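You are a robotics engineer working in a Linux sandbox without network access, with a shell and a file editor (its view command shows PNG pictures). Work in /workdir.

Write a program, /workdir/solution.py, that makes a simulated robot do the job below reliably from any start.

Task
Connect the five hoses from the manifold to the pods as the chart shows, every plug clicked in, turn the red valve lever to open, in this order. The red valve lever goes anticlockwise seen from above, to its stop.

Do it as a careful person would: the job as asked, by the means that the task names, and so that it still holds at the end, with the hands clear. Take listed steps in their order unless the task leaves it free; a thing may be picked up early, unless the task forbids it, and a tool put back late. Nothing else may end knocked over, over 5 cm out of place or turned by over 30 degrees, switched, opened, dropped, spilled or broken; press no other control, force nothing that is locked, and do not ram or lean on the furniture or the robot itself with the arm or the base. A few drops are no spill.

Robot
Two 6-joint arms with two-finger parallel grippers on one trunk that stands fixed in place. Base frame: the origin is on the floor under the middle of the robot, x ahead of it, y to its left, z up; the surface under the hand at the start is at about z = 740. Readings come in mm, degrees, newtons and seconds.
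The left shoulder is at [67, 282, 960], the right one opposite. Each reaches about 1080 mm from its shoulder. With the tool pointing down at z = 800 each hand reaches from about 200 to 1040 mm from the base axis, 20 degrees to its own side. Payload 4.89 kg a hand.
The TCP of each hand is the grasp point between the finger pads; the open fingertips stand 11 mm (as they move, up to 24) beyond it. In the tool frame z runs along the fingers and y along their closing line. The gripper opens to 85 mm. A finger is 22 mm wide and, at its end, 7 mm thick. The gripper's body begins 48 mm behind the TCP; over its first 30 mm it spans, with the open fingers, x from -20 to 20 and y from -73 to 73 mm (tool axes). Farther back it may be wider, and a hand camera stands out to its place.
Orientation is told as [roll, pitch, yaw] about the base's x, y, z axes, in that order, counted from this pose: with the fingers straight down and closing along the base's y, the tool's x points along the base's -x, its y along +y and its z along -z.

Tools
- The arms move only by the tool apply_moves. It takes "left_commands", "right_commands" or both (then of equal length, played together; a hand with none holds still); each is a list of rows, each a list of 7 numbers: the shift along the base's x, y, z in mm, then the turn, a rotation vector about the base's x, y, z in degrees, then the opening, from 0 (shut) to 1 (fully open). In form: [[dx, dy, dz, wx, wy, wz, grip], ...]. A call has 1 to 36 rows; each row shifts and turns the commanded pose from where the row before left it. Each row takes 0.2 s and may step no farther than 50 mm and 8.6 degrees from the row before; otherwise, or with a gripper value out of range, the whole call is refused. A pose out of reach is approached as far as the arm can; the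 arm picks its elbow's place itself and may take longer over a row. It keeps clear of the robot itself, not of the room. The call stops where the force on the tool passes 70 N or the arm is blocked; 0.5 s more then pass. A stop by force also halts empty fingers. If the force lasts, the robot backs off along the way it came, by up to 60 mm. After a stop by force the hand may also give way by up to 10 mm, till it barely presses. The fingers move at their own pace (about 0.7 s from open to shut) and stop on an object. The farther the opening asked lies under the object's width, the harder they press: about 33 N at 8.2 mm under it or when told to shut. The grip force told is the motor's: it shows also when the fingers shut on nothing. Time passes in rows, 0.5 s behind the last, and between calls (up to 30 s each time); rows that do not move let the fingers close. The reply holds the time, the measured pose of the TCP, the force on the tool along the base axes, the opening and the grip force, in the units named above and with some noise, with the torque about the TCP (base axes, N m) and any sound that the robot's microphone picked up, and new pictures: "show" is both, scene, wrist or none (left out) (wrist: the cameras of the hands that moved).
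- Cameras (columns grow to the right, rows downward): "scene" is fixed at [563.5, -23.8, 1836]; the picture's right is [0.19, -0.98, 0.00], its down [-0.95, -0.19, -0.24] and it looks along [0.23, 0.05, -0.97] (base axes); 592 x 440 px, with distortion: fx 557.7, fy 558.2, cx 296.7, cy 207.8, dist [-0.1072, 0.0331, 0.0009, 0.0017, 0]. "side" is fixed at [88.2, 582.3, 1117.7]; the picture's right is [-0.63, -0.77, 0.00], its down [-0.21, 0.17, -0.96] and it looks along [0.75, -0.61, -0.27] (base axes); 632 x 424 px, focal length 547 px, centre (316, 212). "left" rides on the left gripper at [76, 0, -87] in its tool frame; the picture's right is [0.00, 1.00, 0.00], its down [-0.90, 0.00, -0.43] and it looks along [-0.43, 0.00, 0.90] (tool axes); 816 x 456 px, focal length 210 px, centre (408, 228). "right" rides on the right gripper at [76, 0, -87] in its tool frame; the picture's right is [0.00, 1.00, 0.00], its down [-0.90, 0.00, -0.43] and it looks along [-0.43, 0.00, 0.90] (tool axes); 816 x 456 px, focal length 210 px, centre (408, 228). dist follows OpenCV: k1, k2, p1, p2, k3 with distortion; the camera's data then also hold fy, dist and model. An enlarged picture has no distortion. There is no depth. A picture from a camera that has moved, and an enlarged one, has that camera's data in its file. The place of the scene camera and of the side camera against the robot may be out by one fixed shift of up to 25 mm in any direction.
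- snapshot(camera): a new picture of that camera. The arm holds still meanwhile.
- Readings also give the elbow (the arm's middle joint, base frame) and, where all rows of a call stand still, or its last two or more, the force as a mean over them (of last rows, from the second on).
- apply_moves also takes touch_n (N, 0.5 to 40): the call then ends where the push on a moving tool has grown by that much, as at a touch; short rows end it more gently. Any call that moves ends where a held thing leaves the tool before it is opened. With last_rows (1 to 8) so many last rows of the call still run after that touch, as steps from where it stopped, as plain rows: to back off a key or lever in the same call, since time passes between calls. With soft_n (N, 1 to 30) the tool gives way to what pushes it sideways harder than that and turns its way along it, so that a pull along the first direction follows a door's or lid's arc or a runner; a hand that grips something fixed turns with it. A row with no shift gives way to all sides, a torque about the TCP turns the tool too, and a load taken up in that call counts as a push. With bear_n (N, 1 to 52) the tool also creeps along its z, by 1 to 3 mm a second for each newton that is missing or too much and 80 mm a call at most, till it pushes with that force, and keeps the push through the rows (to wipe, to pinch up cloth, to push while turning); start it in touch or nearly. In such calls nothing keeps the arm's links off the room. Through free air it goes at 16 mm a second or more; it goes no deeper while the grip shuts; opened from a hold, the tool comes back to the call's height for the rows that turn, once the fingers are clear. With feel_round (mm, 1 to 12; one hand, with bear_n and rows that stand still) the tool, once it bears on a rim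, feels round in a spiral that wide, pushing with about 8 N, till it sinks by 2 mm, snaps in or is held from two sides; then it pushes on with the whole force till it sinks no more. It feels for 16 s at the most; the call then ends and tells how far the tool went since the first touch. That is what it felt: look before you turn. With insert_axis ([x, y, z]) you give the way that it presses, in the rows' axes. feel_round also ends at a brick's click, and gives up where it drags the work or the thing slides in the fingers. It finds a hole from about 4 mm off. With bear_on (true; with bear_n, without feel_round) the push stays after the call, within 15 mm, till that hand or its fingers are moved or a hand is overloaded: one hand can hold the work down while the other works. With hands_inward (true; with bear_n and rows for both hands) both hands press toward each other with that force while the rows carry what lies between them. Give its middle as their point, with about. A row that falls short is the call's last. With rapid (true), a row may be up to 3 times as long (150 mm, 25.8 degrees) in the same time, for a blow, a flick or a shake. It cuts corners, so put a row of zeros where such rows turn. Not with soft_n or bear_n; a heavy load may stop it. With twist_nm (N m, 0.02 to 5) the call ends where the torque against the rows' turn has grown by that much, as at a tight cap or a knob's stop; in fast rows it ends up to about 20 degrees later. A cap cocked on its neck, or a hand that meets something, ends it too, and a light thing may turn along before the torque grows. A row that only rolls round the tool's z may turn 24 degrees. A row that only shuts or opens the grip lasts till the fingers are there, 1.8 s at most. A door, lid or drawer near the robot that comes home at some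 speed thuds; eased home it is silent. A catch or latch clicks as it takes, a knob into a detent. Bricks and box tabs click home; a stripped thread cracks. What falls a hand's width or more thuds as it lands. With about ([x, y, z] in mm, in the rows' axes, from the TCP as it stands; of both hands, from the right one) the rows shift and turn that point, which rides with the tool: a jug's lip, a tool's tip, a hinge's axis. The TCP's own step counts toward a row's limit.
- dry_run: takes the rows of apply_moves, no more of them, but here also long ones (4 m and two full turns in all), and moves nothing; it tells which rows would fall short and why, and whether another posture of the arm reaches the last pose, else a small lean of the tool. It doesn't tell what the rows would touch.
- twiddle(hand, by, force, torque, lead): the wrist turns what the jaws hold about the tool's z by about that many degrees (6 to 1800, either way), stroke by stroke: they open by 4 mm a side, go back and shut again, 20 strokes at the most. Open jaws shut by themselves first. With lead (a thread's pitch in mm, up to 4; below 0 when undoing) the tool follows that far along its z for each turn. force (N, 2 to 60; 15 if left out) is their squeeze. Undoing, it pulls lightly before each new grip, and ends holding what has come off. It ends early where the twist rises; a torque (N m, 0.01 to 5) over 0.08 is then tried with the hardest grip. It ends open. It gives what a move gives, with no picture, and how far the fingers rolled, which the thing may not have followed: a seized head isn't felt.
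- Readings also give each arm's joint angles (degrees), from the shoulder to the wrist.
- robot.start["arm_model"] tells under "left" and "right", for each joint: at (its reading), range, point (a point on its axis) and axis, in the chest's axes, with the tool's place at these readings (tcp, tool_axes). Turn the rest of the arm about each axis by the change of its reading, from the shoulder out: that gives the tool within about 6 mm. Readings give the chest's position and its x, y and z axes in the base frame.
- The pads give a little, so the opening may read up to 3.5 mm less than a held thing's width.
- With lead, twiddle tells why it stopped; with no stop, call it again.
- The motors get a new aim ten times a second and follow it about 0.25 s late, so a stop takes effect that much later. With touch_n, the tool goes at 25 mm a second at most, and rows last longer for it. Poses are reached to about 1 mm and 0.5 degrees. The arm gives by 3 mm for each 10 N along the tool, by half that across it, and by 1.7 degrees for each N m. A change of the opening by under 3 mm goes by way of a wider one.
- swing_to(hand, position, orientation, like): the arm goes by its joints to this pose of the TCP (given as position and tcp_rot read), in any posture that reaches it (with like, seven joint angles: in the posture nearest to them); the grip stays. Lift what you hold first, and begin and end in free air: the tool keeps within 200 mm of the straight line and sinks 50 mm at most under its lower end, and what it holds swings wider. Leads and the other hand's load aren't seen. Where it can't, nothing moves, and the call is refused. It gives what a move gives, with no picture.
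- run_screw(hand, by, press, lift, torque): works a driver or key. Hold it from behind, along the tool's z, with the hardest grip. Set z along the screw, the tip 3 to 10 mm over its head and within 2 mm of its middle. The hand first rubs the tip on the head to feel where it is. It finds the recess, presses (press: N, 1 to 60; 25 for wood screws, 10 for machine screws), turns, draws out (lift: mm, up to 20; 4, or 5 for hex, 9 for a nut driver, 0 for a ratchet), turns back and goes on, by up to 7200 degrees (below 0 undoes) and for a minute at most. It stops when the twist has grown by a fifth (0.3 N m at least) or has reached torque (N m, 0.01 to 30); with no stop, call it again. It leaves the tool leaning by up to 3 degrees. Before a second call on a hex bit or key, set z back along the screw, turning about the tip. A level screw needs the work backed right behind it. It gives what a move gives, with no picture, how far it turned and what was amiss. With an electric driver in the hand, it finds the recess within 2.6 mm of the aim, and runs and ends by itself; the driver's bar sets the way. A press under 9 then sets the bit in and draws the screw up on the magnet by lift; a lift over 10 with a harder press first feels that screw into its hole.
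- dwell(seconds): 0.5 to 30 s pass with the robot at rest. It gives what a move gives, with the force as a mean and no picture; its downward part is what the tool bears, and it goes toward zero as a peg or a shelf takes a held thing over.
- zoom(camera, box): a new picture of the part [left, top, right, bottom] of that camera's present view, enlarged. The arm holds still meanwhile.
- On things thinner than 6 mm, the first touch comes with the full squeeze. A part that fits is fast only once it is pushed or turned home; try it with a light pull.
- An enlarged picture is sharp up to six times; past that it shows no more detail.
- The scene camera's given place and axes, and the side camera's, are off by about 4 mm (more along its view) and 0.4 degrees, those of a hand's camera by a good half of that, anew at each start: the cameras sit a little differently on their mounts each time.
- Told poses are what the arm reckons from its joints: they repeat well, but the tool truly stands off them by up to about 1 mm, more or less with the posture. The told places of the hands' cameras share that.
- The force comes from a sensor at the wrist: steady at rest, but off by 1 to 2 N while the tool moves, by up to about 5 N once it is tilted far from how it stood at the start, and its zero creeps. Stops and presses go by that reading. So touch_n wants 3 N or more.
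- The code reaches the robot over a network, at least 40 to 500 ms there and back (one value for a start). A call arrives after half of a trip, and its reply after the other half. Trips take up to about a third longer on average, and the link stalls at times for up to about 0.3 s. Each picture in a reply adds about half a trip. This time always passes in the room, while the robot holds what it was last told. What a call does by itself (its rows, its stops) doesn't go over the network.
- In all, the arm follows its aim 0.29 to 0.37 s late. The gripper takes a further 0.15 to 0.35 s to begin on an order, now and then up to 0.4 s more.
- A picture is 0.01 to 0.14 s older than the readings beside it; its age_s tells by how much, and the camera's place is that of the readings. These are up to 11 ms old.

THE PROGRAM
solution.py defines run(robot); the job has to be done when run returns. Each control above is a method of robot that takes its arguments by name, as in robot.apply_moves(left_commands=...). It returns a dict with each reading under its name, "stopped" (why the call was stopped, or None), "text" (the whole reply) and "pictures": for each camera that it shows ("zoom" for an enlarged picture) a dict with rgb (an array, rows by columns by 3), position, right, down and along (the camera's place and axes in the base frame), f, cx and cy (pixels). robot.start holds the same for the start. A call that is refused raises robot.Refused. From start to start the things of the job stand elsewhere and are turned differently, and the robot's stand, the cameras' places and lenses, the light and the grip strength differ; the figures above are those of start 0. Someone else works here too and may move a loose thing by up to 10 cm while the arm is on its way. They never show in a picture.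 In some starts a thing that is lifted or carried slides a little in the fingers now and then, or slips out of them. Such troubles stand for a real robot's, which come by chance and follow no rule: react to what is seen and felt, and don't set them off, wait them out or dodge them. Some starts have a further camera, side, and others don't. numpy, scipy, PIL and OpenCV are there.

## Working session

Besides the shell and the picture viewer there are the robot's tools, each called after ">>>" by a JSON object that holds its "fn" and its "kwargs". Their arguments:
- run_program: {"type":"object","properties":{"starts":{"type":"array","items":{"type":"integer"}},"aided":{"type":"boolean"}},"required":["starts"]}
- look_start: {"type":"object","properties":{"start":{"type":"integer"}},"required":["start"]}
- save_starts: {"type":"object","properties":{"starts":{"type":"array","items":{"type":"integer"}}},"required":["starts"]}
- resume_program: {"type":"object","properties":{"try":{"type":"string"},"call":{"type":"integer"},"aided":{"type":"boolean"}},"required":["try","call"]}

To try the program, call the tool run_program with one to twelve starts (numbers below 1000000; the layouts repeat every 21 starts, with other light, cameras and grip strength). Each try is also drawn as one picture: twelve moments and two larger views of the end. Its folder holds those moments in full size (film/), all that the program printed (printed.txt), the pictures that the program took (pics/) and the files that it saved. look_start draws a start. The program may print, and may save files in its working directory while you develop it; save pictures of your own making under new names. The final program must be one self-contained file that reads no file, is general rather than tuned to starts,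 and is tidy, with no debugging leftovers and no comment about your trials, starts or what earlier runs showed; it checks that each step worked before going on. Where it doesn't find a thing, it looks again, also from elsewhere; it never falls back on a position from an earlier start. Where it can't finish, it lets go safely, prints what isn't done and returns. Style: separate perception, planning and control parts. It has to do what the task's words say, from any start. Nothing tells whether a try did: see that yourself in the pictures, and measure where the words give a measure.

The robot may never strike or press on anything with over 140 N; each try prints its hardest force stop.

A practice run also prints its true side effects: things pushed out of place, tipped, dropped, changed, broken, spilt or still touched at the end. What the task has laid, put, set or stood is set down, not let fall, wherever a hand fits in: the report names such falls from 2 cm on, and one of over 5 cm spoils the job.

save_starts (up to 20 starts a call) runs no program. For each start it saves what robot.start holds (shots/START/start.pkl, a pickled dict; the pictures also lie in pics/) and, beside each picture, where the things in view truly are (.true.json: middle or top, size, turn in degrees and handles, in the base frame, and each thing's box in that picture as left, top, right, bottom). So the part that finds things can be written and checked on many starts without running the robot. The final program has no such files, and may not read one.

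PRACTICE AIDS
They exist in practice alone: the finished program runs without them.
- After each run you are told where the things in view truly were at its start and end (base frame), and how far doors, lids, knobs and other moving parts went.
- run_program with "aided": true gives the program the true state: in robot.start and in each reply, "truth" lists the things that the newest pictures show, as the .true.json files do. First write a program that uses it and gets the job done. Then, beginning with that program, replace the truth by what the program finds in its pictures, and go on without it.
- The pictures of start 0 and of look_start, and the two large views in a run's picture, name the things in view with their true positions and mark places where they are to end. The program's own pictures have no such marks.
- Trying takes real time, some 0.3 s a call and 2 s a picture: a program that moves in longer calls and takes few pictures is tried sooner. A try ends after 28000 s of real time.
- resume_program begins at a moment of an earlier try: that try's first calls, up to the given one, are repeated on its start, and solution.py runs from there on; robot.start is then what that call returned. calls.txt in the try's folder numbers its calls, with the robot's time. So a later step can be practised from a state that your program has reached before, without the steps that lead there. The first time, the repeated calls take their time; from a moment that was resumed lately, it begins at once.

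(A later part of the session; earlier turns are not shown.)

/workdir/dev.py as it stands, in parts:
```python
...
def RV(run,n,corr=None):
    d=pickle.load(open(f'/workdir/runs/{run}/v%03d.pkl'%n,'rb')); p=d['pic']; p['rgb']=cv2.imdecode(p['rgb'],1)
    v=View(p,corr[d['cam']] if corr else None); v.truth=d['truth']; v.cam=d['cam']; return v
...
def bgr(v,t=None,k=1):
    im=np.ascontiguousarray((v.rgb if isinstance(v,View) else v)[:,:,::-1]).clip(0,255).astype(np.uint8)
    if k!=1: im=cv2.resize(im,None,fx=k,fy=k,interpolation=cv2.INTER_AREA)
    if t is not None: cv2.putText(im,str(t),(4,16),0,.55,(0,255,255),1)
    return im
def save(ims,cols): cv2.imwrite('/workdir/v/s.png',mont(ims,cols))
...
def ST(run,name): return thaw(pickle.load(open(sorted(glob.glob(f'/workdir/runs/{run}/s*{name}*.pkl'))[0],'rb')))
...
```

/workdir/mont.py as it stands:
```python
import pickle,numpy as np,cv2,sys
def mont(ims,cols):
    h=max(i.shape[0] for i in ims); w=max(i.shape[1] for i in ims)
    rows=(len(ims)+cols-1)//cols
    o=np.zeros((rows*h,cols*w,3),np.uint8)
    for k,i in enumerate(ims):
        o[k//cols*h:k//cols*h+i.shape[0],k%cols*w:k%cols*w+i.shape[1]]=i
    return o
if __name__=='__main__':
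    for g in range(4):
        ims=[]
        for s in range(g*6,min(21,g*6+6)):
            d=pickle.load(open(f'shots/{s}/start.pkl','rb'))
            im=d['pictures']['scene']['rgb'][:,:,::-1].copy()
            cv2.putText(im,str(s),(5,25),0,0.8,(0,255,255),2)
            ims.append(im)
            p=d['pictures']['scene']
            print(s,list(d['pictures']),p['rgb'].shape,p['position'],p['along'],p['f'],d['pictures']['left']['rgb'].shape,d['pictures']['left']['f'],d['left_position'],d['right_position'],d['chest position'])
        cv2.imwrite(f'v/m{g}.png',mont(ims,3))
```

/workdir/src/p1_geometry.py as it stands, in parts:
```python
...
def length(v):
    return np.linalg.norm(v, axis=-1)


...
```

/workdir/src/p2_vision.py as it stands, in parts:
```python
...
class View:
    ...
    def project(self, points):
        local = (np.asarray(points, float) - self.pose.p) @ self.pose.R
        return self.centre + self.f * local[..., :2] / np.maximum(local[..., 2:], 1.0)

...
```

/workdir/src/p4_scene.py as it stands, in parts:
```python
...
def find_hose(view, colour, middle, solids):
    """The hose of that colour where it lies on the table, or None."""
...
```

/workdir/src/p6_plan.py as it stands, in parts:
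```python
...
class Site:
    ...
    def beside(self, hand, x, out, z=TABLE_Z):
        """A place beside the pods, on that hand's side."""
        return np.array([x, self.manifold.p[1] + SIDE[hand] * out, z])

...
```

```bash
cd /workdir && cat src/p6_plan.py
```

```text
# ======================================================================================
# Planning: viewpoints, grips, hand-overs and the ways to the sockets and round the valve
# ======================================================================================

GRIP_LEAN = 36.0                            # between the fingers and a plug, to let its hose pass
GRIP_POINT = np.array([1.0, 0.0, 19.0])     # the middle of a held sleeve, in the tool frame
PLUG_OPENING, STANDOFF = 36.0, 48.0
HOSE_LENGTH, HOVER = 320.0, 6.0
LEVER_REACH = 60.0


@dataclass
class Link:
    """One line of the chart: a hose and its two sockets."""
    colour: str
    port: int
    inlet: int


@dataclass
class Site:
    """Where the fixed things stand. Each arm has its own reckoning of the sockets (ports first)."""
    manifold: Pose
    sockets: dict
    pods: np.ndarray
    lever: Pose             # on the pivot, with x along the grip as it was found

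    def shift(self, by):
        self.manifold, self.lever, self.pods = self.manifold.shifted(by), self.lever.shifted(by), self.pods + by

    def beside(self, hand, x, out, z=TABLE_Z):
        """A place beside the pods, on that hand's side."""
        return np.array([x, self.manifold.p[1] + SIDE[hand] * out, z])

    def nearer_hand(self, place):
        return "left" if place[1] > self.manifold.p[1] else "right"

    def valve_boxes(self):
        pivot = self.manifold.inverse()(self.lever.p)[1]
        return [Box(self.manifold, (-15, pivot - 66, 0), (15, pivot + 66, LEVER_HEIGHT + 3)),
                Box(self.lever, (0, -10, -8), (76, 10, 2))]

    def boxes(self):
        pods, inlets = (self.manifold.inverse()(places) for places in (self.pods, self.sockets["left"][5:]))
        both = flat(np.vstack([pods, inlets]))
        spans = [(both.min(0) - (45, 45, 0), both.max(0) + (45, 45, 11)),
                 ((-19, -130, 0), (19, 130, COLLAR_HEIGHT)), ((-12, -146, 0), (12, 146, 6))]
        spans += [(flat(pod) - (24, 24, 0), pod + (24, 24, 0)) for pod in pods]
        spans += [(flat(inlet) - (20, 12, 0), inlet + (13, 12, 0)) for inlet in inlets]
        return [Box(self.manifold, *span) for span in spans] + self.valve_boxes()


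def lay_out(ports, inlets, pods, grip):
    """The site from the places of the sockets and the pods, and the line of the lever's grip."""
    manifold = facing_robot([*ports.mean(0)[:2], TABLE_Z], ports[0] - ports[-1])
    middle, along = grip
    pivot = middle + along * ((manifold.p - middle) @ manifold.R[:, 0]) / (along @ manifold.R[:, 0])
    sockets = {hand: np.vstack([ports, inlets]) for hand in HANDS}
    return Site(manifold, sockets, pods, Pose(pivot, turn(Z, azimuth_of(middle - pivot))))


def chart_box(foot, width):
    return Box(foot @ Pose(R=turn(Y, CHART_LEAN)), (-4, -width / 2 - 4, 0), (30, width / 2 + 4, CHART_HEIGHT + 5))


def tube(*points, radius=HOSE_RADIUS):
    """Spheres along straight pieces."""
    line = np.vstack([segment(a, b, int(length(b - a) / 8) + 1)[0] for a, b in zip(points, points[1:])])
    return np.c_[line, np.full(len(line), radius)]


def arch(a, b):
    """Spheres along a hose that is plugged into two sockets."""
    boot = (SLEEVE_TOP + 6 - PIN_LENGTH) * Z
    height = np.sqrt(max(2 * (HOSE_LENGTH / np.pi) ** 2 - length(b - a) ** 2 / 4, 0))
    angles = np.linspace(0, np.pi, 15)[:, None]
    return tube(a, *((a + b) / 2 + boot + (a - b) / 2 * np.cos(angles) + height * Z * np.sin(angles)), b)


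def working_order(links):
    """From the middle port outwards, so that a hand at the manifold can always lean to a free side."""
    return sorted(links, key=lambda link: abs(link.port - 2))


def viewpoint(camera, target, azimuth, lean, distance):
    """The tool pose that shows the target clear of the fingers."""
    R = leaning(azimuth, lean)
    return Pose(target - R @ (camera.p + distance * Z), R)


def parking(hand):
    return Pose([520, SIDE[hand] * 430, TABLE_Z + 360], TOOL_DOWN)


def grasping(plug, azimuth):
    """The tool pose that has the plug's sleeve between its fingertips."""
    R = aligning(Z, plug.R[:, 2]) @ leaning(azimuth, GRIP_LEAN)
    return Pose(plug(SLEEVE_MIDDLE * Z) - R @ GRIP_POINT, R)


def ideal_hold():
    """A well held plug in the tool frame."""
    return grasping(Pose(), 180).inverse()


def holding(hold, tip, azimuth):
    """The tool pose that stands a held plug upright with its tip at that place."""
    R = leaning(azimuth, GRIP_LEAN)
    R = aligning(R @ hold.R[:, 2], Z) @ R
    return Pose(tip - R @ hold.p, R)


def hold_is_sound(hold):
    """Whether a plug sits in the fingers so that it can be pushed home."""
    sleeve = hold(np.arange(NUT_TOP, SLEEVE_TOP)[:, None] * Z)
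    on_pads = (np.abs(sleeve[:, 0]) < PAD_HALF_WIDTH) & (sleeve[:, 2] < FINGERTIP)
    return on_pads.sum() >= 10 and abs(angle_between(hold.R[:, 2], -Z) - GRIP_LEAN + 2) < 12


def marked(plug, outward):
    """The plug with its x axis towards the outside of the hose's curve."""
    y = unit(np.cross(plug.R[:, 2], outward))
    return Pose(plug.p, np.stack([np.cross(y, plug.R[:, 2]), y, plug.R[:, 2]], 1))


def backed_off(pose, distance):
    return pose @ Pose([0, 0, -distance])


@dataclass
class End:
    """One hand's share of a link."""
    socket: np.ndarray
    azimuth: float          # where its wrist leans to
    outward: float          # the azimuth from the other socket to this one

    def approach(self, hold):
        """The tool's stops on the way down to the socket, from over the hoses that are in already."""
        lean = heading(self.azimuth)
        offsets = 190 * Z + 50 * lean - 60 * X, 70 * Z + 35 * lean, HOVER * Z
        return [holding(hold, self.socket + offset, self.azimuth) for offset in offsets]


def share_out(site, room, link, giver):
    """Which hand plugs in which end of a hose, and how it leans to do so."""
    choices = []
    for hand, aside, front in itertools.product(HANDS, (90, 105, 120, 135), (180, 165, 150)):
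        other = OTHER[hand]
        port, inlet = site.sockets[hand][link.port], site.sockets[other][link.inlet]
        ends = {hand: End(port, SIDE[hand] * aside, azimuth_of(port - inlet)),
                other: End(inlet, SIDE[other] * front, azimuth_of(inlet - port))}
        cost = (aside - 90) / 60 + (180 - front) / 20 + 0.6 * (hand == giver)
        for stop in zip(*(ends[h].approach(ideal_hold()) for h in HANDS)):
            poses = dict(zip(HANDS, stop))
            cost += sum(room.arms[h].strain(poses[h]) + ramp(room.hose_clearance(h, poses[h], 20), 5, -35) * 4
                        for h in HANDS)
            cost += 50 * ramp(room.clearance(poses, dict.fromkeys(HANDS, 20)), 10, -5)
        choices.append((cost, ends))
    cost, ends = min(choices, key=lambda choice: choice[0])
    debug("share_out", cost=cost, ends={h: (e.socket, e.azimuth) for h, e in ends.items()})
    if cost > 50:
        raise NoWay("the hands cannot reach both sockets")
    return ends


def tube_grips(hose, room, hand, shunned):
    """Yields ways to pick up a lying hose, those near its bend first: (pose, opening)."""
    frames = np.stack([hose.tangents, np.cross(Z, hose.tangents)], 1)

    def least(image, across):
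        spots = np.array(list(itertools.product(np.linspace(-11, 11, 7), across)))
        return hose.plan.read(image, hose.points[:, None] + spots @ frames).min(1)

    choices = []
    for opening, toll in ((24, 0), (17, 0.8), (13, 2.5)):
        fingers = np.outer((-1, 1), opening / 2 + np.array([0, 3.5, 7])).ravel()
        spare = np.minimum(least(hose.free, fingers) + 1, least(hose.free_of_others, np.linspace(*fingers[[2, 5]], 11)))
        cost = length(hose.points - hose.bend) / 20 + toll + 1.5 * ramp(spare, 5, 2) + 8 * ramp(spare, 2, 0.5)
        cost = cost + sum(4 * (length(flat(hose.points - place)) < 15) for place in shunned)
        choices += [(cost[i], i, opening) for i in range(len(cost))]
    arm = room.arms[hand]
    for leeway, (_, i, opening) in itertools.product((5, -20), sorted(choices)):
        ways = []
        for flip in (0, 180):
            pose = Pose([*hose.points[i, :2], TABLE_Z + FINGERTIP], leaning(azimuth_of(hose.tangents[i]) + flip, 0))
            path = [pose.shifted(height * Z) for height in (4, 40, 90)]
            if all(room.clearance({hand: stop}, {hand: opening}) > 2.5
                   and room.hose_clearance(hand, stop, opening) > leeway for stop in path):
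                ways.append((arm.strain(pose.shifted(200 * Z)) + abs(tilt_and_yaw(pose.R)[3]) / 180, flip, pose))
        if ways and min(ways)[0] < np.inf:
            yield min(ways)[2], opening


def plug_grasps(room, poses, hand, plugs, end):
    """Ways for a hand to take a hanging plug, the easiest and least twisting first.

    Each is (cost, plug, azimuth of the wrist).
    """
    choices, openings = [], {hand: PLUG_OPENING, OTHER[hand]: 2 * SLEEVE_RADIUS}
    for plug, azimuth in itertools.product(plugs, SIDE[hand] * np.arange(30, 231, 10.0)):
        twist = wrap(azimuth - azimuth_of(plug.R[:, 0]) - end.azimuth + end.outward)
        cost = (twist / 45) ** 2
        hoses = room.arches + [tube(other.p, other(90 * Z), radius=SLEEVE_RADIUS) for other in plugs if other is not plug]
        for pose in (grasping(plug, azimuth), backed_off(grasping(plug, azimuth), STANDOFF)):
            clearance = room.clearance({**poses, hand: pose}, openings, [hand])
            if clearance < 3:
                break
            shape = room.arms[hand].spheres(pose, PLUG_OPENING)
            cost += room.arms[hand].strain(pose) + 2 * ramp(clearance, 25, 3)
            cost += sum(6 * ramp(gap(shape, hose), 10, -10) for hose in hoses)
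        else:
            choices.append((cost, plug, azimuth))
    return sorted(choices, key=lambda choice: choice[0])


def offerings(site, room, giver, pick, hose, end):
    """Ways to hold up a picked hose for the other hand, the best first: (pose, where its plugs will hang)."""
    legs, choices = unit(hose.ends - hose.bend), []
    across = np.cross(Z, legs)
    for x, out, azimuth in itertools.product((730, 670), (300, 230), (85, 145)):
        yaw = turn(Z, SIDE[giver] * azimuth - azimuth_of(legs))
        pose = Pose(site.beside(giver, x, out, TABLE_Z + 380), yaw @ turn(across, 78) @ pick.R)
        middle = pose(FINGERTIP * Z) + yaw @ turn(across, 90) @ flat(hose.ends - pick.p) - SLEEVE_MIDDLE * Z
        plugs = [marked(Pose(middle + 50 * way), way) for way in (yaw @ across, -yaw @ across)]
        grasps = plug_grasps(room, {giver: pose}, OTHER[giver], plugs, end)
        cost = room.arms[giver].strain(pose) + (730 - x) / 200 + (300 - out) / 200 + (grasps[0][0] if grasps else 99)
        choices.append((cost, pose, plugs))
    debug("offerings", costs=[c[0] for c in choices])
    return [choice[1:] for choice in sorted(choices, key=lambda choice: choice[0])]


def dangling(held):
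    """Where the free plug may be expected when the other is held upright."""
    outward = -unit(flat(held.R[:, 0]))
    return marked(Pose(held.p + 75 * outward - 105 * Z, aligning(Z, Z + 0.22 * outward)), outward)


def presentings(site, room, side, holder, hold, ends):
    """Poses, the best first, in which one hand holds its plug and the other waits to take the second."""
    taker, choices = OTHER[holder], []
    ahead = 35 * heading(ends[holder].outward)
    for out, x, height, yaw in itertools.product((300, 230, 160, 90), (760, 700), (250, 310), (0, -30, 30)):
        pose = holding(hold, site.beside(side, x, out, TABLE_Z + height) + ahead, ends[holder].azimuth + yaw)
        plug = dangling(pose @ hold)
        grasp = grasping(plug, azimuth_of(plug.R[:, 0]) + ends[taker].azimuth - ends[taker].outward)
        cost = (300 - out) / 100 + (760 - x) / 150 + height / 200 + abs(yaw) / 100
        for poses in ({holder: pose, taker: backed_off(grasp, distance)} for distance in (0, 130)):
            cost += 10 * ramp(room.clearance(poses, dict.fromkeys(HANDS, PLUG_OPENING)), 25, -20)
            cost += sum(min(room.arms[h].strain(poses[h]), 20)
                        + 3 * ramp(room.hose_clearance(h, poses[h], PLUG_OPENING), 40, 0) for h in HANDS)
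        choices += [(cost, poses), (cost + 3, {holder: pose, taker: parking(taker)})]
    return [poses for _, poses in sorted(choices, key=lambda choice: choice[0])]


def lever_pose(lever, angle, azimuth):
    """The tool pose with the shut fingertips level with the lever's grip, that far round from it."""
    R = leaning(azimuth, 12)
    return Pose(lever(LEVER_REACH * heading(angle) - 13 * Z) - R @ (FINGERTIP * Z), R)
```

```bash
cd /workdir && cat src/p8_job.py; cat src/dbg.py; cat build.py res.py lg.sh dev.py
```

```text
# ======================================================================================
# Control: looking round
# ======================================================================================


def tour(rig, hand, target, ways, zoom):
    """Yields a picture of the target from each viewpoint (azimuth, lean, distance) that can be reached."""
    for way in ways:
        try:
            rig.travel({hand: viewpoint(rig.camera(hand), target, *way)})
        except NoWay:
            continue
        yield rig.look(hand, target, zoom)


def park(rig, *hands):
    goals = {hand: parking(hand) for hand in hands if length(rig.pose(hand).p - parking(hand).p) > 20}
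    if goals:
        rig.travel(goals)


def survey(rig):
    """Finds the manifold, the pods and the lever."""
    for hand, x, y in (("left", 770, 0), ("right", 770, -130), ("left", 770, 130), ("right", 840, 0)):
        park(rig, OTHER[hand])
        for view in tour(rig, hand, np.array([x, y, TABLE_Z]), [(180, 20, 436)], 1.8):
            manifold = find_manifold(view)
            sockets = manifold and find_sockets(view, manifold)
            grip = manifold and find_lever(view, manifold)
            if sockets and grip:
                return lay_out(*sockets, grip)
    raise Trouble("the manifold, the pods or the lever cannot be found")


def study_chart(rig, site):
    """Finds and reads the chart; returns its box, its lines and its labels."""
    for hand, y, lean, distance in (("left", 0, 48, 380), ("left", 120, 52, 460), ("right", -120, 52, 460),
                                    ("right", 0, 60, 420)):
        park(rig, OTHER[hand])
        for view in tour(rig, hand, site.manifold([80, y, 90]), [(180, lean, distance)], 1.7):
            sheet = find_chart(view, site.manifold)
            content = sheet and read_chart(view, *sheet)
            if content:
                return chart_box(*sheet), *content
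    raise Trouble("the chart cannot be read")


def calibrate(rig, site, hand):
    """Measures the sockets, and how the hand's camera sits on its mount, from several sides.

    Returns the pictures, the one from the front first.
    """
    side, views = SIDE[hand], []
    ways = [(-68, 0, 180, 48, 270), (-50, 0, 180, 8, 380), (-55, -70, -125, 25, 210), (-18, 100, 80, 30, 210),
            (-45, 10, 150, 4, 280), (-55, 0, 180, 25, 300), (-20, 40, 100, 20, 300)]
    park(rig, OTHER[hand])
    for x, out, azimuth, lean, distance in ways:
        target = site.sockets[hand].mean(0) + (x, side * out, 0)
        views += tour(rig, hand, target, [(side * azimuth, lean, distance)], 1.8)
        if len(views) < 4:
            continue
        for reach in (9, 3):
            sighted = [(v, i, sight_collar(v, place, reach)) for v in views for i, place in enumerate(site.sockets[hand])]
            sighted = [(v, i, v.project(place)) for v, i, place in sighted if place is not None]
            rig.correction[hand], site.sockets[hand], spread = adjust_bundle(sighted, site.sockets[hand], 0.05)
            for v in views:
                v.pose = v.told @ rig.correction[hand]
        counts = np.bincount([i for _, i, _ in sighted], minlength=len(site.sockets[hand]))
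        debug("calibrate", counts=counts, spread=spread, fix=rig.correction[hand], turn=turn_vector(rig.correction[hand].R), sockets=site.sockets[hand].T)
        if counts.min() >= 2 and spread < 0.3:
            return views
    raise Trouble(f"the {hand} hand cannot make out all the sockets")


def get_to_know(rig):
    """Returns the site and the links that the chart asks for."""
    site = survey(rig)
    rig.room.solids = site.boxes()
    chart, lines, numerals, letters = study_chart(rig, site)
    rig.room.solids.append(chart)
    rough = site.sockets["left"]
    front, *_ = calibrate(rig, site, "left")
    site.sockets["right"] = site.sockets["left"]
    calibrate(rig, site, "right")
    site.shift(flat(np.mean(site.sockets["left"] - rough, 0)))
    rig.room.solids = site.boxes() + [chart]
    on_ports, on_pods = read_labels(front, site.manifold, site.sockets["left"][:5], site.pods)
    ports, pods = match_labels(numerals, on_ports), match_labels(letters, on_pods)
    return site, [Link(colour, int(ports[i]), 5 + int(pods[j])) for colour, (i, j) in lines.items()]


# ======================================================================================
# Control: connecting a hose
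# ======================================================================================


class HoseJob:
    """One hand picks the hose up, each takes a plug as it hangs, and both plug in together."""

    def __init__(self, rig, site, link):
        self.rig, self.site, self.link, self.colour = rig, site, link, link.colour
        self.side = None    # the side of the table where the hose was picked up
        self.ends = {}
        self.holds = {}     # for each hand that holds a plug, its pose in the tool frame

    def locate(self):
        """Finds the hose where it lies."""
        rig, site = self.rig, self.site
        for x, out in ((760, 340), (900, 380), (660, 300)):
            places = {hand: site.beside(hand, x, out) for hand in HANDS}
            lean = max(0, x - 780) / 6
            rig.travel({hand: viewpoint(rig.camera(hand), places[hand], 180, lean, 410) for hand in HANDS})
            for hand, place in places.items():
                hose = find_hose(rig.look(hand, place, 1.8), self.colour, place, rig.room.solids)
                if hose is not None:
                    return hose
        raise Trouble("the hose cannot be found")

    def pick_up(self):
        """Lifts the hose by its bend. Returns the hand, its pose at the table and the hose as it lay."""
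        rig, site, shunned = self.rig, self.site, []
        for _ in range(5):
            hose = self.locate()
            hand = site.nearer_hand(hose.bend)
            grip = next(tube_grips(hose, rig.room, hand, shunned), None)
            if grip is None:
                raise Trouble("no hand fits in where the hose lies")
            pose, rig.grip[hand] = grip
            debug("pick", pose=pose, bend=hose.bend, ends=hose.ends, opening=rig.grip[hand])
            place = pose(FINGERTIP * Z)
            rig.travel({hand: pose.shifted(45 * Z)})
            if not still_lies(rig.look(hand, place, 2), self.colour, hose, place):
                continue
            shunned.append(place)
            if self.pinch_tube(hand, pose):
                legs = unit(hose.ends - hose.bend)
                if min(box.distance(hose.points + 40 * Z).min() for box in site.valve_boxes()) < 25:
                    rig.glide({hand: pose.shifted(70 * legs + 10 * Z)})
                rig.glide({hand: rig.pose(hand).shifted(220 * Z + 40 * legs)}, pace=0.7)
                return hand, pose, hose
        raise Trouble("the hose cannot be picked up")

    def pinch_tube(self, hand, pose):
        """Feels for the table and shuts the fingers on the tube; tells whether they have it."""
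        rig, opening = self.rig, self.rig.grip[hand]
        rig.glide({hand: pose.shifted(18 * Z)})
        rig.shift(hand, -22 * Z, 7, touch_n=4)
        if rig.pose(hand).p[2] < pose.p[2] + 3:
            rig.shift(hand, 1.5 * Z, 1)
            rig.open_to(hand, 0)
            if 4 < rig.width(hand) < 8:
                return True
            rig.open_to(hand, opening)
        rig.glide({hand: pose.shifted(60 * Z)})
        return False

    def spot_plugs(self, hand, near, facing):
        """Finds the free plugs of the hose that the other hand holds."""
        rig, views = self.rig, []
        side = SIDE[hand]
        ways = [(facing + side * a, lean, 250) for a, lean in
                ((25, 45), (-25, 62), (0, 28), (50, 62), (-50, 42), (0, 72), (75, 45))]
        for view in tour(rig, hand, near, ways, 2):
            apart = [angle_between(view.pose.p - near, other.pose.p - near) for other in views]
            views.append(view)
            if max(apart, default=0) > 30:
                plugs = find_plugs([view, views[int(np.argmax(apart))]], self.colour, near)
                debug("spot_plugs", near=near, plugs=plugs)
                held = rig.pose(OTHER[hand])(GRIP_POINT)
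                plugs = [plug for plug, _ in plugs if length(plug(SLEEVE_MIDDLE * Z) - held) > 30]
                if plugs:
                    inside = (plugs[0].p + plugs[1].p) / 2 if len(plugs) == 2 else held
                    return [marked(plug, flat(plug.p - inside)) for plug in plugs]
        raise Trouble("no hanging plug can be seen")

    def measure_hold(self, hand, guess, view):
        """How a plug sits in the fingers; None if it does not sit well."""
        rig = self.rig
        if not 11 < rig.width(hand) < 17.5:
            return None
        hold = measure_held_plug(view, rig.pose(hand), guess)
        return marked(hold, guess.R[:, 0]) if hold and hold_is_sound(hold) else None

    def close_in(self, hand, plugs):
        """Brings the open fingers round one of the plugs. Returns its pose in the tool frame, or None."""
        rig = self.rig
        grasps = [grasp[1:] for grasp in plug_grasps(rig.room, rig.poses(), hand, plugs, self.ends[hand])[:8]]
        plug, azimuth = grasps[rig.travel_to_any({hand: backed_off(grasping(*grasp), STANDOFF)} for grasp in grasps)]
        debug("close_in", azimuth=azimuth, twist=wrap(azimuth - azimuth_of(plug.R[:, 0]) - self.ends[hand].azimuth + self.ends[hand].outward))
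        for _ in range(3):
            seen = measure_plug(rig.look(hand, plug(25 * Z), 4.6), self.colour, plug, 22)
            if seen is None:
                return None
            moved, plug = length(seen(SLEEVE_MIDDLE * Z) - plug(SLEEVE_MIDDLE * Z)), marked(seen, plug.R[:, 0])
            if moved < 5:
                break
            rig.glide({hand: backed_off(grasping(plug, azimuth), STANDOFF)})
        rig.glide({hand: grasping(plug, azimuth)})
        return rig.pose(hand).inverse() @ plug

    def take_plug(self, hand, near, facing):
        """Takes a plug that hangs near a place from the other hand."""
        rig, other = self.rig, OTHER[hand]
        rig.grip[hand] = PLUG_OPENING
        rig.room.hanging = [tube(near - 20 * Z, near + 150 * Z, radius=45)]
        for _ in range(4):
            if rig.width(other) < 3:
                raise Trouble("the hose slipped out of the fingers")
            plugs = self.spot_plugs(hand, near, facing)
            rig.room.hanging = [tube(plug.p, plug(130 * Z)) for plug in plugs]
            guess = self.close_in(hand, plugs)
            if guess is None:
                continue
            rig.open_to(hand, 0)
            hold = self.measure_hold(hand, guess, rig.look(hand, rig.pose(hand)(guess(27 * Z)), 4.6))
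            if hold:
                self.holds[hand], rig.room.hanging = hold, []
                return
            self.let_go(hand, PLUG_OPENING)
        raise Trouble("a plug cannot be taken")

    def let_go(self, hand, opening, distance=70):
        self.holds.pop(hand, None)
        self.rig.open_to(hand, opening)
        self.rig.glide({hand: backed_off(self.rig.pose(hand), distance)})

    def take_first_plug(self):
        rig = self.rig
        giver, pick, hose = self.pick_up()
        taker, self.side = OTHER[giver], giver
        self.ends = share_out(self.site, rig.room, self.link, giver)
        offers = offerings(self.site, rig.room, giver, pick, hose, self.ends[taker])
        _, plugs = offers[rig.travel_to_any({giver: pose} for pose, _ in offers)]
        near = (plugs[0].p + plugs[1].p) / 2 + 18 * Z
        stash("picked_" + self.colour, self, giver, near)
        self.take_plug(taker, near, SIDE[taker] * 110)
        self.let_go(giver, 30)

    def take_second_plug(self):
        rig, (holder, hold) = self.rig, *self.holds.items()
        rig.travel_to_any(presentings(self.site, rig.room, self.side, holder, hold, self.ends))
        plug, end = dangling(rig.pose(holder) @ hold), self.ends[OTHER[holder]]
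        self.take_plug(OTHER[holder], plug(18 * Z), azimuth_of(plug.R[:, 0]) + end.azimuth - end.outward)

    def approach(self):
        """Both hands' stops from high over the sockets down to them."""
        return [dict(zip(HANDS, stop)) for stop in zip(*(self.ends[h].approach(self.holds[h]) for h in HANDS))]

    def carry(self):
        """Brings both plugs over their sockets; tells whether both are still in the fingers."""
        rig, stops = self.rig, self.approach()
        away = flat(np.mean([rig.pose(hand).p - stops[0][hand].p for hand in HANDS], 0))
        for stop in [{hand: pose.shifted(away) for hand, pose in stops[0].items()}] + stops:
            if rig.glide(stop):
                raise Trouble("a hand met something on the way to the sockets")

    def aim(self, hand):
        """Lines a plug up with its socket; tells whether it sits well enough in the fingers for that."""
        rig, end = self.rig, self.ends[hand]
        view = rig.look(hand, end.socket + 21 * Z, 3.7)
        hold = self.measure_hold(hand, self.holds[hand], view)
        if hold is None:
            return False
        self.holds[hand] = hold
        collar = sight_collar(view, end.socket, 4)
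        debug("aim", collar=collar, socket=end.socket)
        rig.glide({hand: holding(hold, (end.socket if collar is None else collar) + 3 * Z, end.azimuth)})
        return True

    def depth(self, hand):
        """How far the pin is in its socket."""
        return self.ends[hand].socket[2] - (self.rig.pose(hand) @ self.holds[hand]).p[2]

    def enter(self, hand):
        """Puts the pin into the socket's mouth, feeling for it if need be."""
        rig = self.rig
        rig.shift(hand, -11 * Z, 5, touch_n=5)
        if self.depth(hand) < 2.5:
            rig.play({hand: np.zeros((3, 6))}, bear_n=10, feel_round=4, insert_axis=[0, 0, -1])
        debug("enter", depth=self.depth(hand))
        return self.depth(hand) >= 2.5

    def push_home(self, hand):
        """Pushes the plug in till it clicks, and tries it with a light pull."""
        rig = self.rig
        for force in (21, 30, 38):
            rig.shift(hand, -(16 + force) * Z, 16, touch_n=force)
            clicked, depth = "heard" in rig.reading, self.depth(hand)
            debug("push", clicked=clicked, depth=depth)
            if clicked or depth > PIN_LENGTH - 1.5:
                resisted = rig.shift(hand, 12 * Z, 8, touch_n=7)
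                debug("pull", depth=self.depth(hand))
                if resisted and self.depth(hand) > depth - 1.5:
                    return True
        return False

    def withdraw(self):
        """Lets go of both plugs and leaves the way the hands came."""
        rig, stops = self.rig, self.approach()
        rig.grip.update(dict.fromkeys(HANDS, 24.0))
        rig.play({hand: np.zeros((2, 6)) for hand in HANDS})
        self.holds = {}
        rig.glide({hand: rig.pose(hand).shifted(45 * heading(self.ends[hand].azimuth) + 50 * Z) for hand in HANDS}, 0.7)
        rig.glide({hand: backed_off(rig.pose(hand), 130) for hand in HANDS})
        rig.room.arches.append(arch(*(end.socket for end in self.ends.values())))

    def connect(self):
        self.take_first_plug()
        self.take_second_plug()
        stash("both_" + self.colour, self)
        self.carry()
        for step in (self.aim, self.enter, self.push_home):
            for hand in HANDS:
                if not step(hand):
                    raise Trouble(f"{step.__name__} failed")
        self.withdraw()
        stash("done_" + self.colour, self)


# ======================================================================================
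# Control: the valve, and the whole job
# ======================================================================================


def open_valve(rig, site):
    """Pushes the lever round to its stop with the shut fingertips."""
    hand = site.nearer_hand(site.lever.p)
    park(rig, OTHER[hand])
    azimuth = SIDE[hand] * 110
    rig.grip[hand] = 0.0
    start = lever_pose(site.lever, -27, azimuth)
    rig.travel({hand: start.shifted(60 * Z)})
    rig.glide({hand: start})
    way = [lever_pose(site.lever, angle, azimuth).p for angle in np.linspace(-27, 90, 31)]
    for part in np.array_split(np.diff(way, axis=0), 10):
        if rig.play({hand: np.c_[part, np.zeros_like(part)]}, touch_n=15):
            break
    rig.glide({hand: rig.pose(hand).shifted(-10 * X + 100 * Z)})


def run(robot):
    rig = Rig(robot)
    site, links = get_to_know(rig)
    stash("known", rig, site, links)
    for link in working_order(links):
        HoseJob(rig, site, link).connect()
    open_valve(rig, site)
    park(rig, *HANDS)

# ---- development wrapper ----
import pickle as _pk, time as _tm, traceback as _tb
def fmt(v):
    if isinstance(v,Pose): return '%s^%s'%(np.round(v.p,1),np.round(v.R[:,2],2))
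    if isinstance(v,(float,np.floating)): return '%.2f'%v
    if isinstance(v,np.ndarray): return str(np.round(v,2))
    if isinstance(v,(list,tuple)): return '['+', '.join(fmt(x) for x in v)+']'
    if isinstance(v,dict): return '{'+', '.join(f'{k}:{fmt(x)}' for k,x in v.items())+'}'
    return str(v)
np.set_printoptions(suppress=True,linewidth=200)
def _log(s):
    with open('log.txt','a') as f: f.write(s+'\n')
def debug(tag,**kw): _log('  # %s %s'%(tag,' '.join(f'{k}={fmt(v)}' for k,v in kw.items())))
_N=[0]
def freeze(o):
    if type(o).__name__ in ('Pose','Box','Room','Arm','Site','Link','End','Rig','Job','View','HoseJob'): return ('@',type(o).__name__,{k:freeze(v) for k,v in vars(o).items() if k not in ('robot','rgb','smooth','_maps','reading')})
    if isinstance(o,dict): return {k:freeze(v) for k,v in o.items()}
    if isinstance(o,(list,tuple)): return [freeze(v) for v in o]
    return o
def thaw(o):
    if isinstance(o,tuple):
        x=object.__new__(globals()[o[1]]); vars(x).update(thaw(o[2])); return x
    if isinstance(o,dict): return {k:thaw(v) for k,v in o.items()}
    if isinstance(o,list): return [thaw(v) for v in o]
    return o
def stash(name,*obj): _pk.dump(freeze(obj),open('s%03d_%s.pkl'%(_N[0],name),'wb')); _log('  == '+name)
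class _Proxy:
    def __init__(s,r): s._r=r; s.start=r.start; s.Refused=r.Refused
    def __getattr__(s,name):
        def call(**kw):
            rep=getattr(s._r,name)(**kw); _N[0]+=1
            if name in('zoom','snapshot'):
                p=dict(list(rep['pictures'].values())[0]); p['rgb']=cv2.imencode('.png',p['rgb'])[1]
                _pk.dump(dict(pic=p,cam=kw['camera'],truth=rep.get('truth')),open('v%03d.pkl'%_N[0],'wb'))
                _log('%d %s %s'%(_N[0],name,kw))
            else:
                hs=[h for h in HANDS if h+'_commands' in kw] or HANDS
                extra=[l for l in rep['text'].splitlines() if not l.startswith(('left_','right_','chest','time','truth','left joints','right joints'))]
                _log('%d t%.1f %s %s %s %s'%(_N[0],rep['time'],name[:5],{k:(len(v) if 'comm' in k else v) for k,v in kw.items()},' | '.join('%s %s %s F%s w%s/%s'%(h[0].upper(),rep[h+'_position'],rep[h+'_tcp_rot'],rep[h+'_contact_force'],rep[h+'_width'],rep[h+'_grasp_force']) for h in hs),' ; '.join(extra)[:260]))
            return rep
        return call
_run=run
def run(robot):
    t=_tm.time()
    try: _run(_Proxy(robot))
    finally: print('real %.0f s cpu %.0f s'%(_tm.time()-t,_tm.process_time()))
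import sys,glob,re
# build.py [final] [extra files...]
args=sys.argv[1:]; final=args[:1]==['final']
src=''.join(open(f).read() for f in sorted(glob.glob('/workdir/src/p*.py')))
if final:
    src=''.join(l for l in src.splitlines(True) if not re.match(r'\s*(debug|stash)\(',l)).rstrip()+'\n'
else:
    for a in args: src+='\n'+open(a).read()
    src+=open('/workdir/src/dbg.py').read()
compile(src,'solution.py','exec'); open('/workdir/solution.py','w').write(src)
# res.py RUN STASHNAME 'code'  -> builds a solution that resumes from a stash; prints the call number
import sys,glob,base64,subprocess,re
run,name,code=sys.argv[1:4]
f=sorted(glob.glob(f'/workdir/runs/{run}/s*{name}*.pkl'))[0]
body='\n'.join('    '+l for l in code.strip('\n').splitlines())
open('/workdir/xr.py','w').write(f'''
def run(robot):
    import base64,pickle
    S=thaw(pickle.loads(base64.b64decode({base64.b64encode(open(f,'rb').read())!r})))
    job=S[0]; rig=job if isinstance(job,Rig) else job.rig
    rig.robot=robot; rig.reading=robot.start
    _N[0]={int(re.search(r"/s(\\d+)_".replace("\\\\","\\"),f).group(1))}
{body}
''')
subprocess.run(['python3','/workdir/build.py','/workdir/xr.py']); print(f)
#!/bin/bash
# lg.sh RUNNO FROM_PATTERN [N]  : compact log
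sed -n "/$2/,\$p" /workdir/runs/$1*/log.txt | sed -e "s/ apply {'[a-z]*_commands': \([0-9]*\)/ {\1/" -e "s/, 'right_commands': [0-9]*//" -e "s/zoom {'camera': '\([a-z]\).*/zoom \1/" -e 's/, /,/g' -e 's/the force on the tool changed by as much as was asked.*/touch/' | head -${3:-400} | cut -c1-${4:-200}
import glob,pickle,sys
for f in sorted(glob.glob('/workdir/src/p*.py')): exec(compile(open(f).read(),f,'exec'))
from mont import mont
np.set_printoptions(precision=2,suppress=True,linewidth=160)
def LP(path):
    d=pickle.load(open(path,'rb')); return list(d['rep']['pictures'].values())[0],d
def LV(path): return View(LP(path)[0])
def tool(rep,h): return Pose(rep[h+'_position'],Rotation.from_euler('xyz',rep[h+'_tcp_rot'],degrees=True).as_matrix()@TOOL_DOWN)
def overlay(view,pose,outline,k=2,pad=25):
    pts=np.concatenate([a for a,b in outline(pose.inverse()(view.pose.p))]); px=view.project(pose(pts))
    lo=np.clip(px.min(0)-pad,0,view.size-20).astype(int);hi=np.clip(px.max(0)+pad,lo+10,view.size).astype(int)
    if k>20: k=k/max(hi-lo)
    im=cv2.resize(view.rgb[lo[1]:hi[1],lo[0]:hi[0],::-1].astype(np.uint8),None,fx=k,fy=k,interpolation=cv2.INTER_CUBIC)
    for q in (px-lo+.5)*k-.5: cv2.circle(im,(int(q[0]*16),int(q[1]*16)),20,(255,0,255),-1,cv2.LINE_AA,4)
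    return im
VERB=[True]
def fmt(v):
    if isinstance(v,Pose): return '%s^%s'%(np.round(v.p,1),np.round(v.R[:,2],2))
    if isinstance(v,(float,np.floating)): return '%.2f'%v
    if isinstance(v,np.ndarray): return str(np.round(v,2))
    if isinstance(v,(list,tuple)): return '['+', '.join(fmt(x) for x in v)+']'
    if isinstance(v,dict): return '{'+', '.join(f'{k}:{fmt(x)}' for k,x in v.items())+'}'
    return str(v)
def debug(tag,**kw):
    if VERB[0]: print('  #',tag,' '.join(f'{k}={fmt(v)}' for k,v in kw.items()))
def RV(run,n,corr=None):
    d=pickle.load(open(f'/workdir/runs/{run}/v%03d.pkl'%n,'rb')); p=d['pic']; p['rgb']=cv2.imdecode(p['rgb'],1)
    v=View(p,corr[d['cam']] if corr else None); v.truth=d['truth']; v.cam=d['cam']; return v
def VN(run): return sorted(int(f.split('/v')[-1][:-4]) for f in glob.glob(f'/workdir/runs/{run}/v*.pkl'))
def bgr(v,t=None,k=1):
    im=np.ascontiguousarray((v.rgb if isinstance(v,View) else v)[:,:,::-1]).clip(0,255).astype(np.uint8)
    if k!=1: im=cv2.resize(im,None,fx=k,fy=k,interpolation=cv2.INTER_AREA)
    if t is not None: cv2.putText(im,str(t),(4,16),0,.55,(0,255,255),1)
    return im
def save(ims,cols): cv2.imwrite('/workdir/v/s.png',mont(ims,cols))
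def thaw(o):
    if isinstance(o,tuple):
        x=object.__new__(globals()[o[1]]); vars(x).update(thaw(o[2])); return x
    if isinstance(o,dict): return {k:thaw(v) for k,v in o.items()}
    if isinstance(o,list): return [thaw(v) for v in o]
    return o
def ST(run,name): return thaw(pickle.load(open(sorted(glob.glob(f'/workdir/runs/{run}/s*{name}*.pkl'))[0],'rb')))
def stash(*a): pass
```

```bash
cd /workdir; ls runs | tail -5; ls runs/018_start7 | head -80; ./lg.sh 018 'done_green' 80 220
```

```text
014_start7
015_start7
016_start7
017_start7
018_start7
calls.txt
film
film.png
log.txt
pics
printed.txt
s022_known.pkl
s033_picked_green.pkl
s054_both_green.pkl
s071_done_green.pkl
s081_picked_yellow.pkl
solution.py
v003.pkl
v005.pkl
v007.pkl
v009.pkl
v011.pkl
v013.pkl
v016.pkl
v018.pkl
v020.pkl
v022.pkl
v024.pkl
v025.pkl
v027.pkl
v035.pkl
v037.pkl
v039.pkl
v042.pkl
v047.pkl
v049.pkl
v051.pkl
v054.pkl
v059.pkl
v061.pkl
v073.pkl
v075.pkl
v083.pkl
v085.pkl
v087.pkl
v090.pkl
v096.pkl
v098.pkl
  == done_green
72 t158.1 {19} L [835.6,338.1,1063.6] [-0.1,0.2,0.0] F[0.4,0.2,-0.2] w24.1/0.0 | R [833.7,-341.8,1065.1] [0.0,-0.1,-0.1] F[-0.2,0.5,0.3] w24.4/0.0 
73 zoom l
  # pick pose=[804.3 341.3 764. ]^[ 0.  0. -1.] bend=[848.71 316.83 744.  ] ends=[681.83 316.79 744.  ] opening=24
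74 t161.9 {11} L [803.9,340.8,808.2] [0.0,-0.1,0.0] F[0.4,0.1,0.0] w24.1/0.0 
75 zoom l
76 t163.6 {4} L [804.4,342.0,782.9] [0.0,-0.1,0.0] F[0.1,0.2,0.0] w24.1/0.1 
77 t165.9 {7,'touch_n': 4} L [804.3,341.7,763.4] [0.0,-0.1,0.0] F[0.5,-0.1,0.6] w24.1/0.0 stopped in row 7 (left hand): touch
78 t166.8 {1} L [804.2,342.1,764.2] [0.0,-0.1,0.0] F[0.1,-0.1,0.0] w24.1/0.1 
79 t168.3 {2} L [804.2,342.1,764.3] [0.1,-0.1,-0.5] F[0.0,0.2,-0.2] w5.5/31.0 
80 t171.6 {13} L [764.0,341.5,985.3] [0.0,-0.1,-0.5] F[0.2,0.1,-1.1] w5.5/31.3 
  # share_out cost=1.08 ends={left:[[899.75  51.07 787.13],90],right:[[728.75 126.41 784.95],-180]}
  # offerings costs=[0.73,0.27,1.05,0.52,0.98,0.59,1.31,0.84]
81 t177.4 {19} L [730.0,299.7,1119.2] [0.9,-77.9,-35.7] F[1.9,1.1,-2.0] w5.5/30.7 
  == picked_yellow
82 t182.8 {23} R [690.2,219.4,1146.6] [-0.2,-45.1,45.0] F[0.6,0.0,-1.4] w36.3/0.1 
83 zoom r
84 t186.3 {13} R [746.4,154.5,1120.4] [0.4,-61.7,94.7] F[0.5,0.1,-0.9] w36.3/0.1 
85 zoom r
  # spot_plugs near=[735.17 265.91 978.58] plugs=[[[775.7 351.6 893.8]^[ 0.08 -0.01  1.  ],0.97],[[731.7 296.4 961.7]^[ 0.09 -0.    1.  ],0.96]]
86 t189.9 {8} R [733.7,258.3,1049.8] [6.6,-35.1,76.3] F[1.0,0.0,-0.2] w36.3/0.0 
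  # close_in azimuth=-100.00 twist=4.55
87 zoom r
  # measure_plug support=0.70 pose=[733.6 301.  959.8]^[ 0.06 -0.12  0.99] guess=[731.7 296.4 961.7]^[ 0.09 -0.    1.  ]
88 t192.0 {5} R [734.0,285.3,1006.1] [5.5,-42.0,76.6] F[0.9,-0.4,-0.9] w36.3/0.1 
89 t193.7 {2} R [734.0,285.3,1006.0] [5.5,-42.0,76.6] F[0.4,-0.4,-0.8] w14.4/30.1 
90 zoom r
  # measure_held support=0.77 hold=[19.6 -0.1 45.2]^[-0.58 -0.01 -0.82]
91 t195.4 {2} L [730.1,300.1,1119.1] [0.8,-77.9,-35.6] F[1.9,0.4,-1.1] w30.3/0.0 
92 t197.3 {6} L [673.1,339.3,1134.0] [0.9,-77.9,-35.7] F[1.9,0.3,-1.5] w30.3/0.1 
93 t201.2 {14,'left_commands': 14} L [800.8,393.9,1042.1] [-13.4,-30.3,-57.9] F[0.8,1.0,-0.2] w30.3/0.1 | R [719.9,308.9,1037.4] [-0.7,-35.4,30.4] F[0.4,0.0,-1.3] w14.4/29.9 
94 t202.7 {4} L [800.4,394.1,1070.7] [-13.4,-30.3,-57.9] F[1.2,1.0,-0.9] w36.3/0.1 
95 t205.2 {9} L [759.1,354.4,1070.0] [-0.3,-44.9,-40.0] F[1.9,0.5,-0.5] w36.3/0.1 
96 zoom l
97 t208.8 {13} L [807.4,424.1,1044.4] [0.0,-62.2,-90.0] F[1.0,2.0,0.1] w36.3/0.1 
98 zoom l
  # spot_plugs near=[807.84 314.88 901.81] plugs=[[[745.2 253.1 919.1]^[0.11 0.2  0.97],0.71]]
```

View /workdir/start0/pics/000_scene.png

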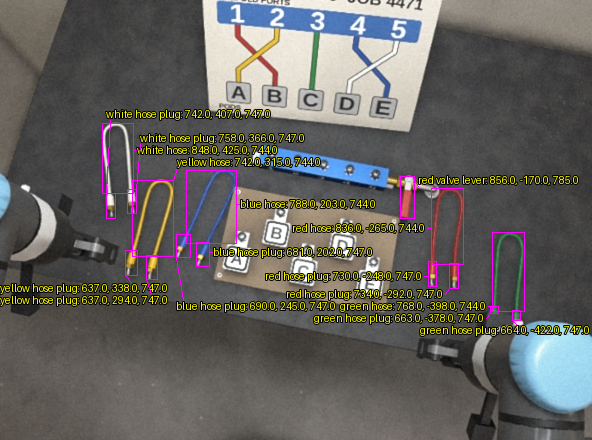

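```bash
cd /workdir && cat > t7.py <<'EOF'
from dev import *
run='018_start7'
job,=ST(run,'done_green'); rig=job.rig; site=job.site
v=RV(run,73,rig.correction)
place=site.beside('left',760,340)
hose=find_hose(v,'yellow',place,rig.room.solids)
print(hose.bend,hose.ends,len(hose.points))
d=length(hose.points-hose.bend); o=np.argsort(d)[:20]
print(np.c_[hose.points[o],d[o]])
im=bgr(v)
for q in v.project(hose.points): cv2.circle(im,(int(q[0]),int(q[1])),1,(255,0,255),-1)
ims=[im]+[bgr(RV(run,n),n) for n in (83,96,98)]
save(ims,2)
EOF
python3 t7.py
```

```text
[848.71 316.83 744.  ] [681.83 316.79 744.  ] 219
[[849.06 317.69 744.     0.93]
 [849.07 315.46 744.     1.42]
 [848.91 319.16 744.     2.34]
 [848.86 313.26 744.     3.57]
 [848.6  321.3  744.     4.47]
 [848.53 321.46 744.     4.63]
 [848.6  311.85 744.     4.97]
 [848.5  311.7  744.     5.13]
 [848.26 310.51 744.     6.34]
 [847.92 309.66 744.     7.21]
 [847.61 324.4  744.     7.65]
 [847.21 325.29 744.     8.59]
 [846.85 307.27 744.     9.73]
 [846.43 327.15 744.    10.57]
 [846.31 306.1  744.    10.99]
 [846.06 305.81 744.    11.33]
 [845.35 328.85 744.    12.48]
 [845.   329.36 744.    13.06]
 [844.85 303.92 744.    13.47]
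 [844.25 303.25 744.    14.29]]
```

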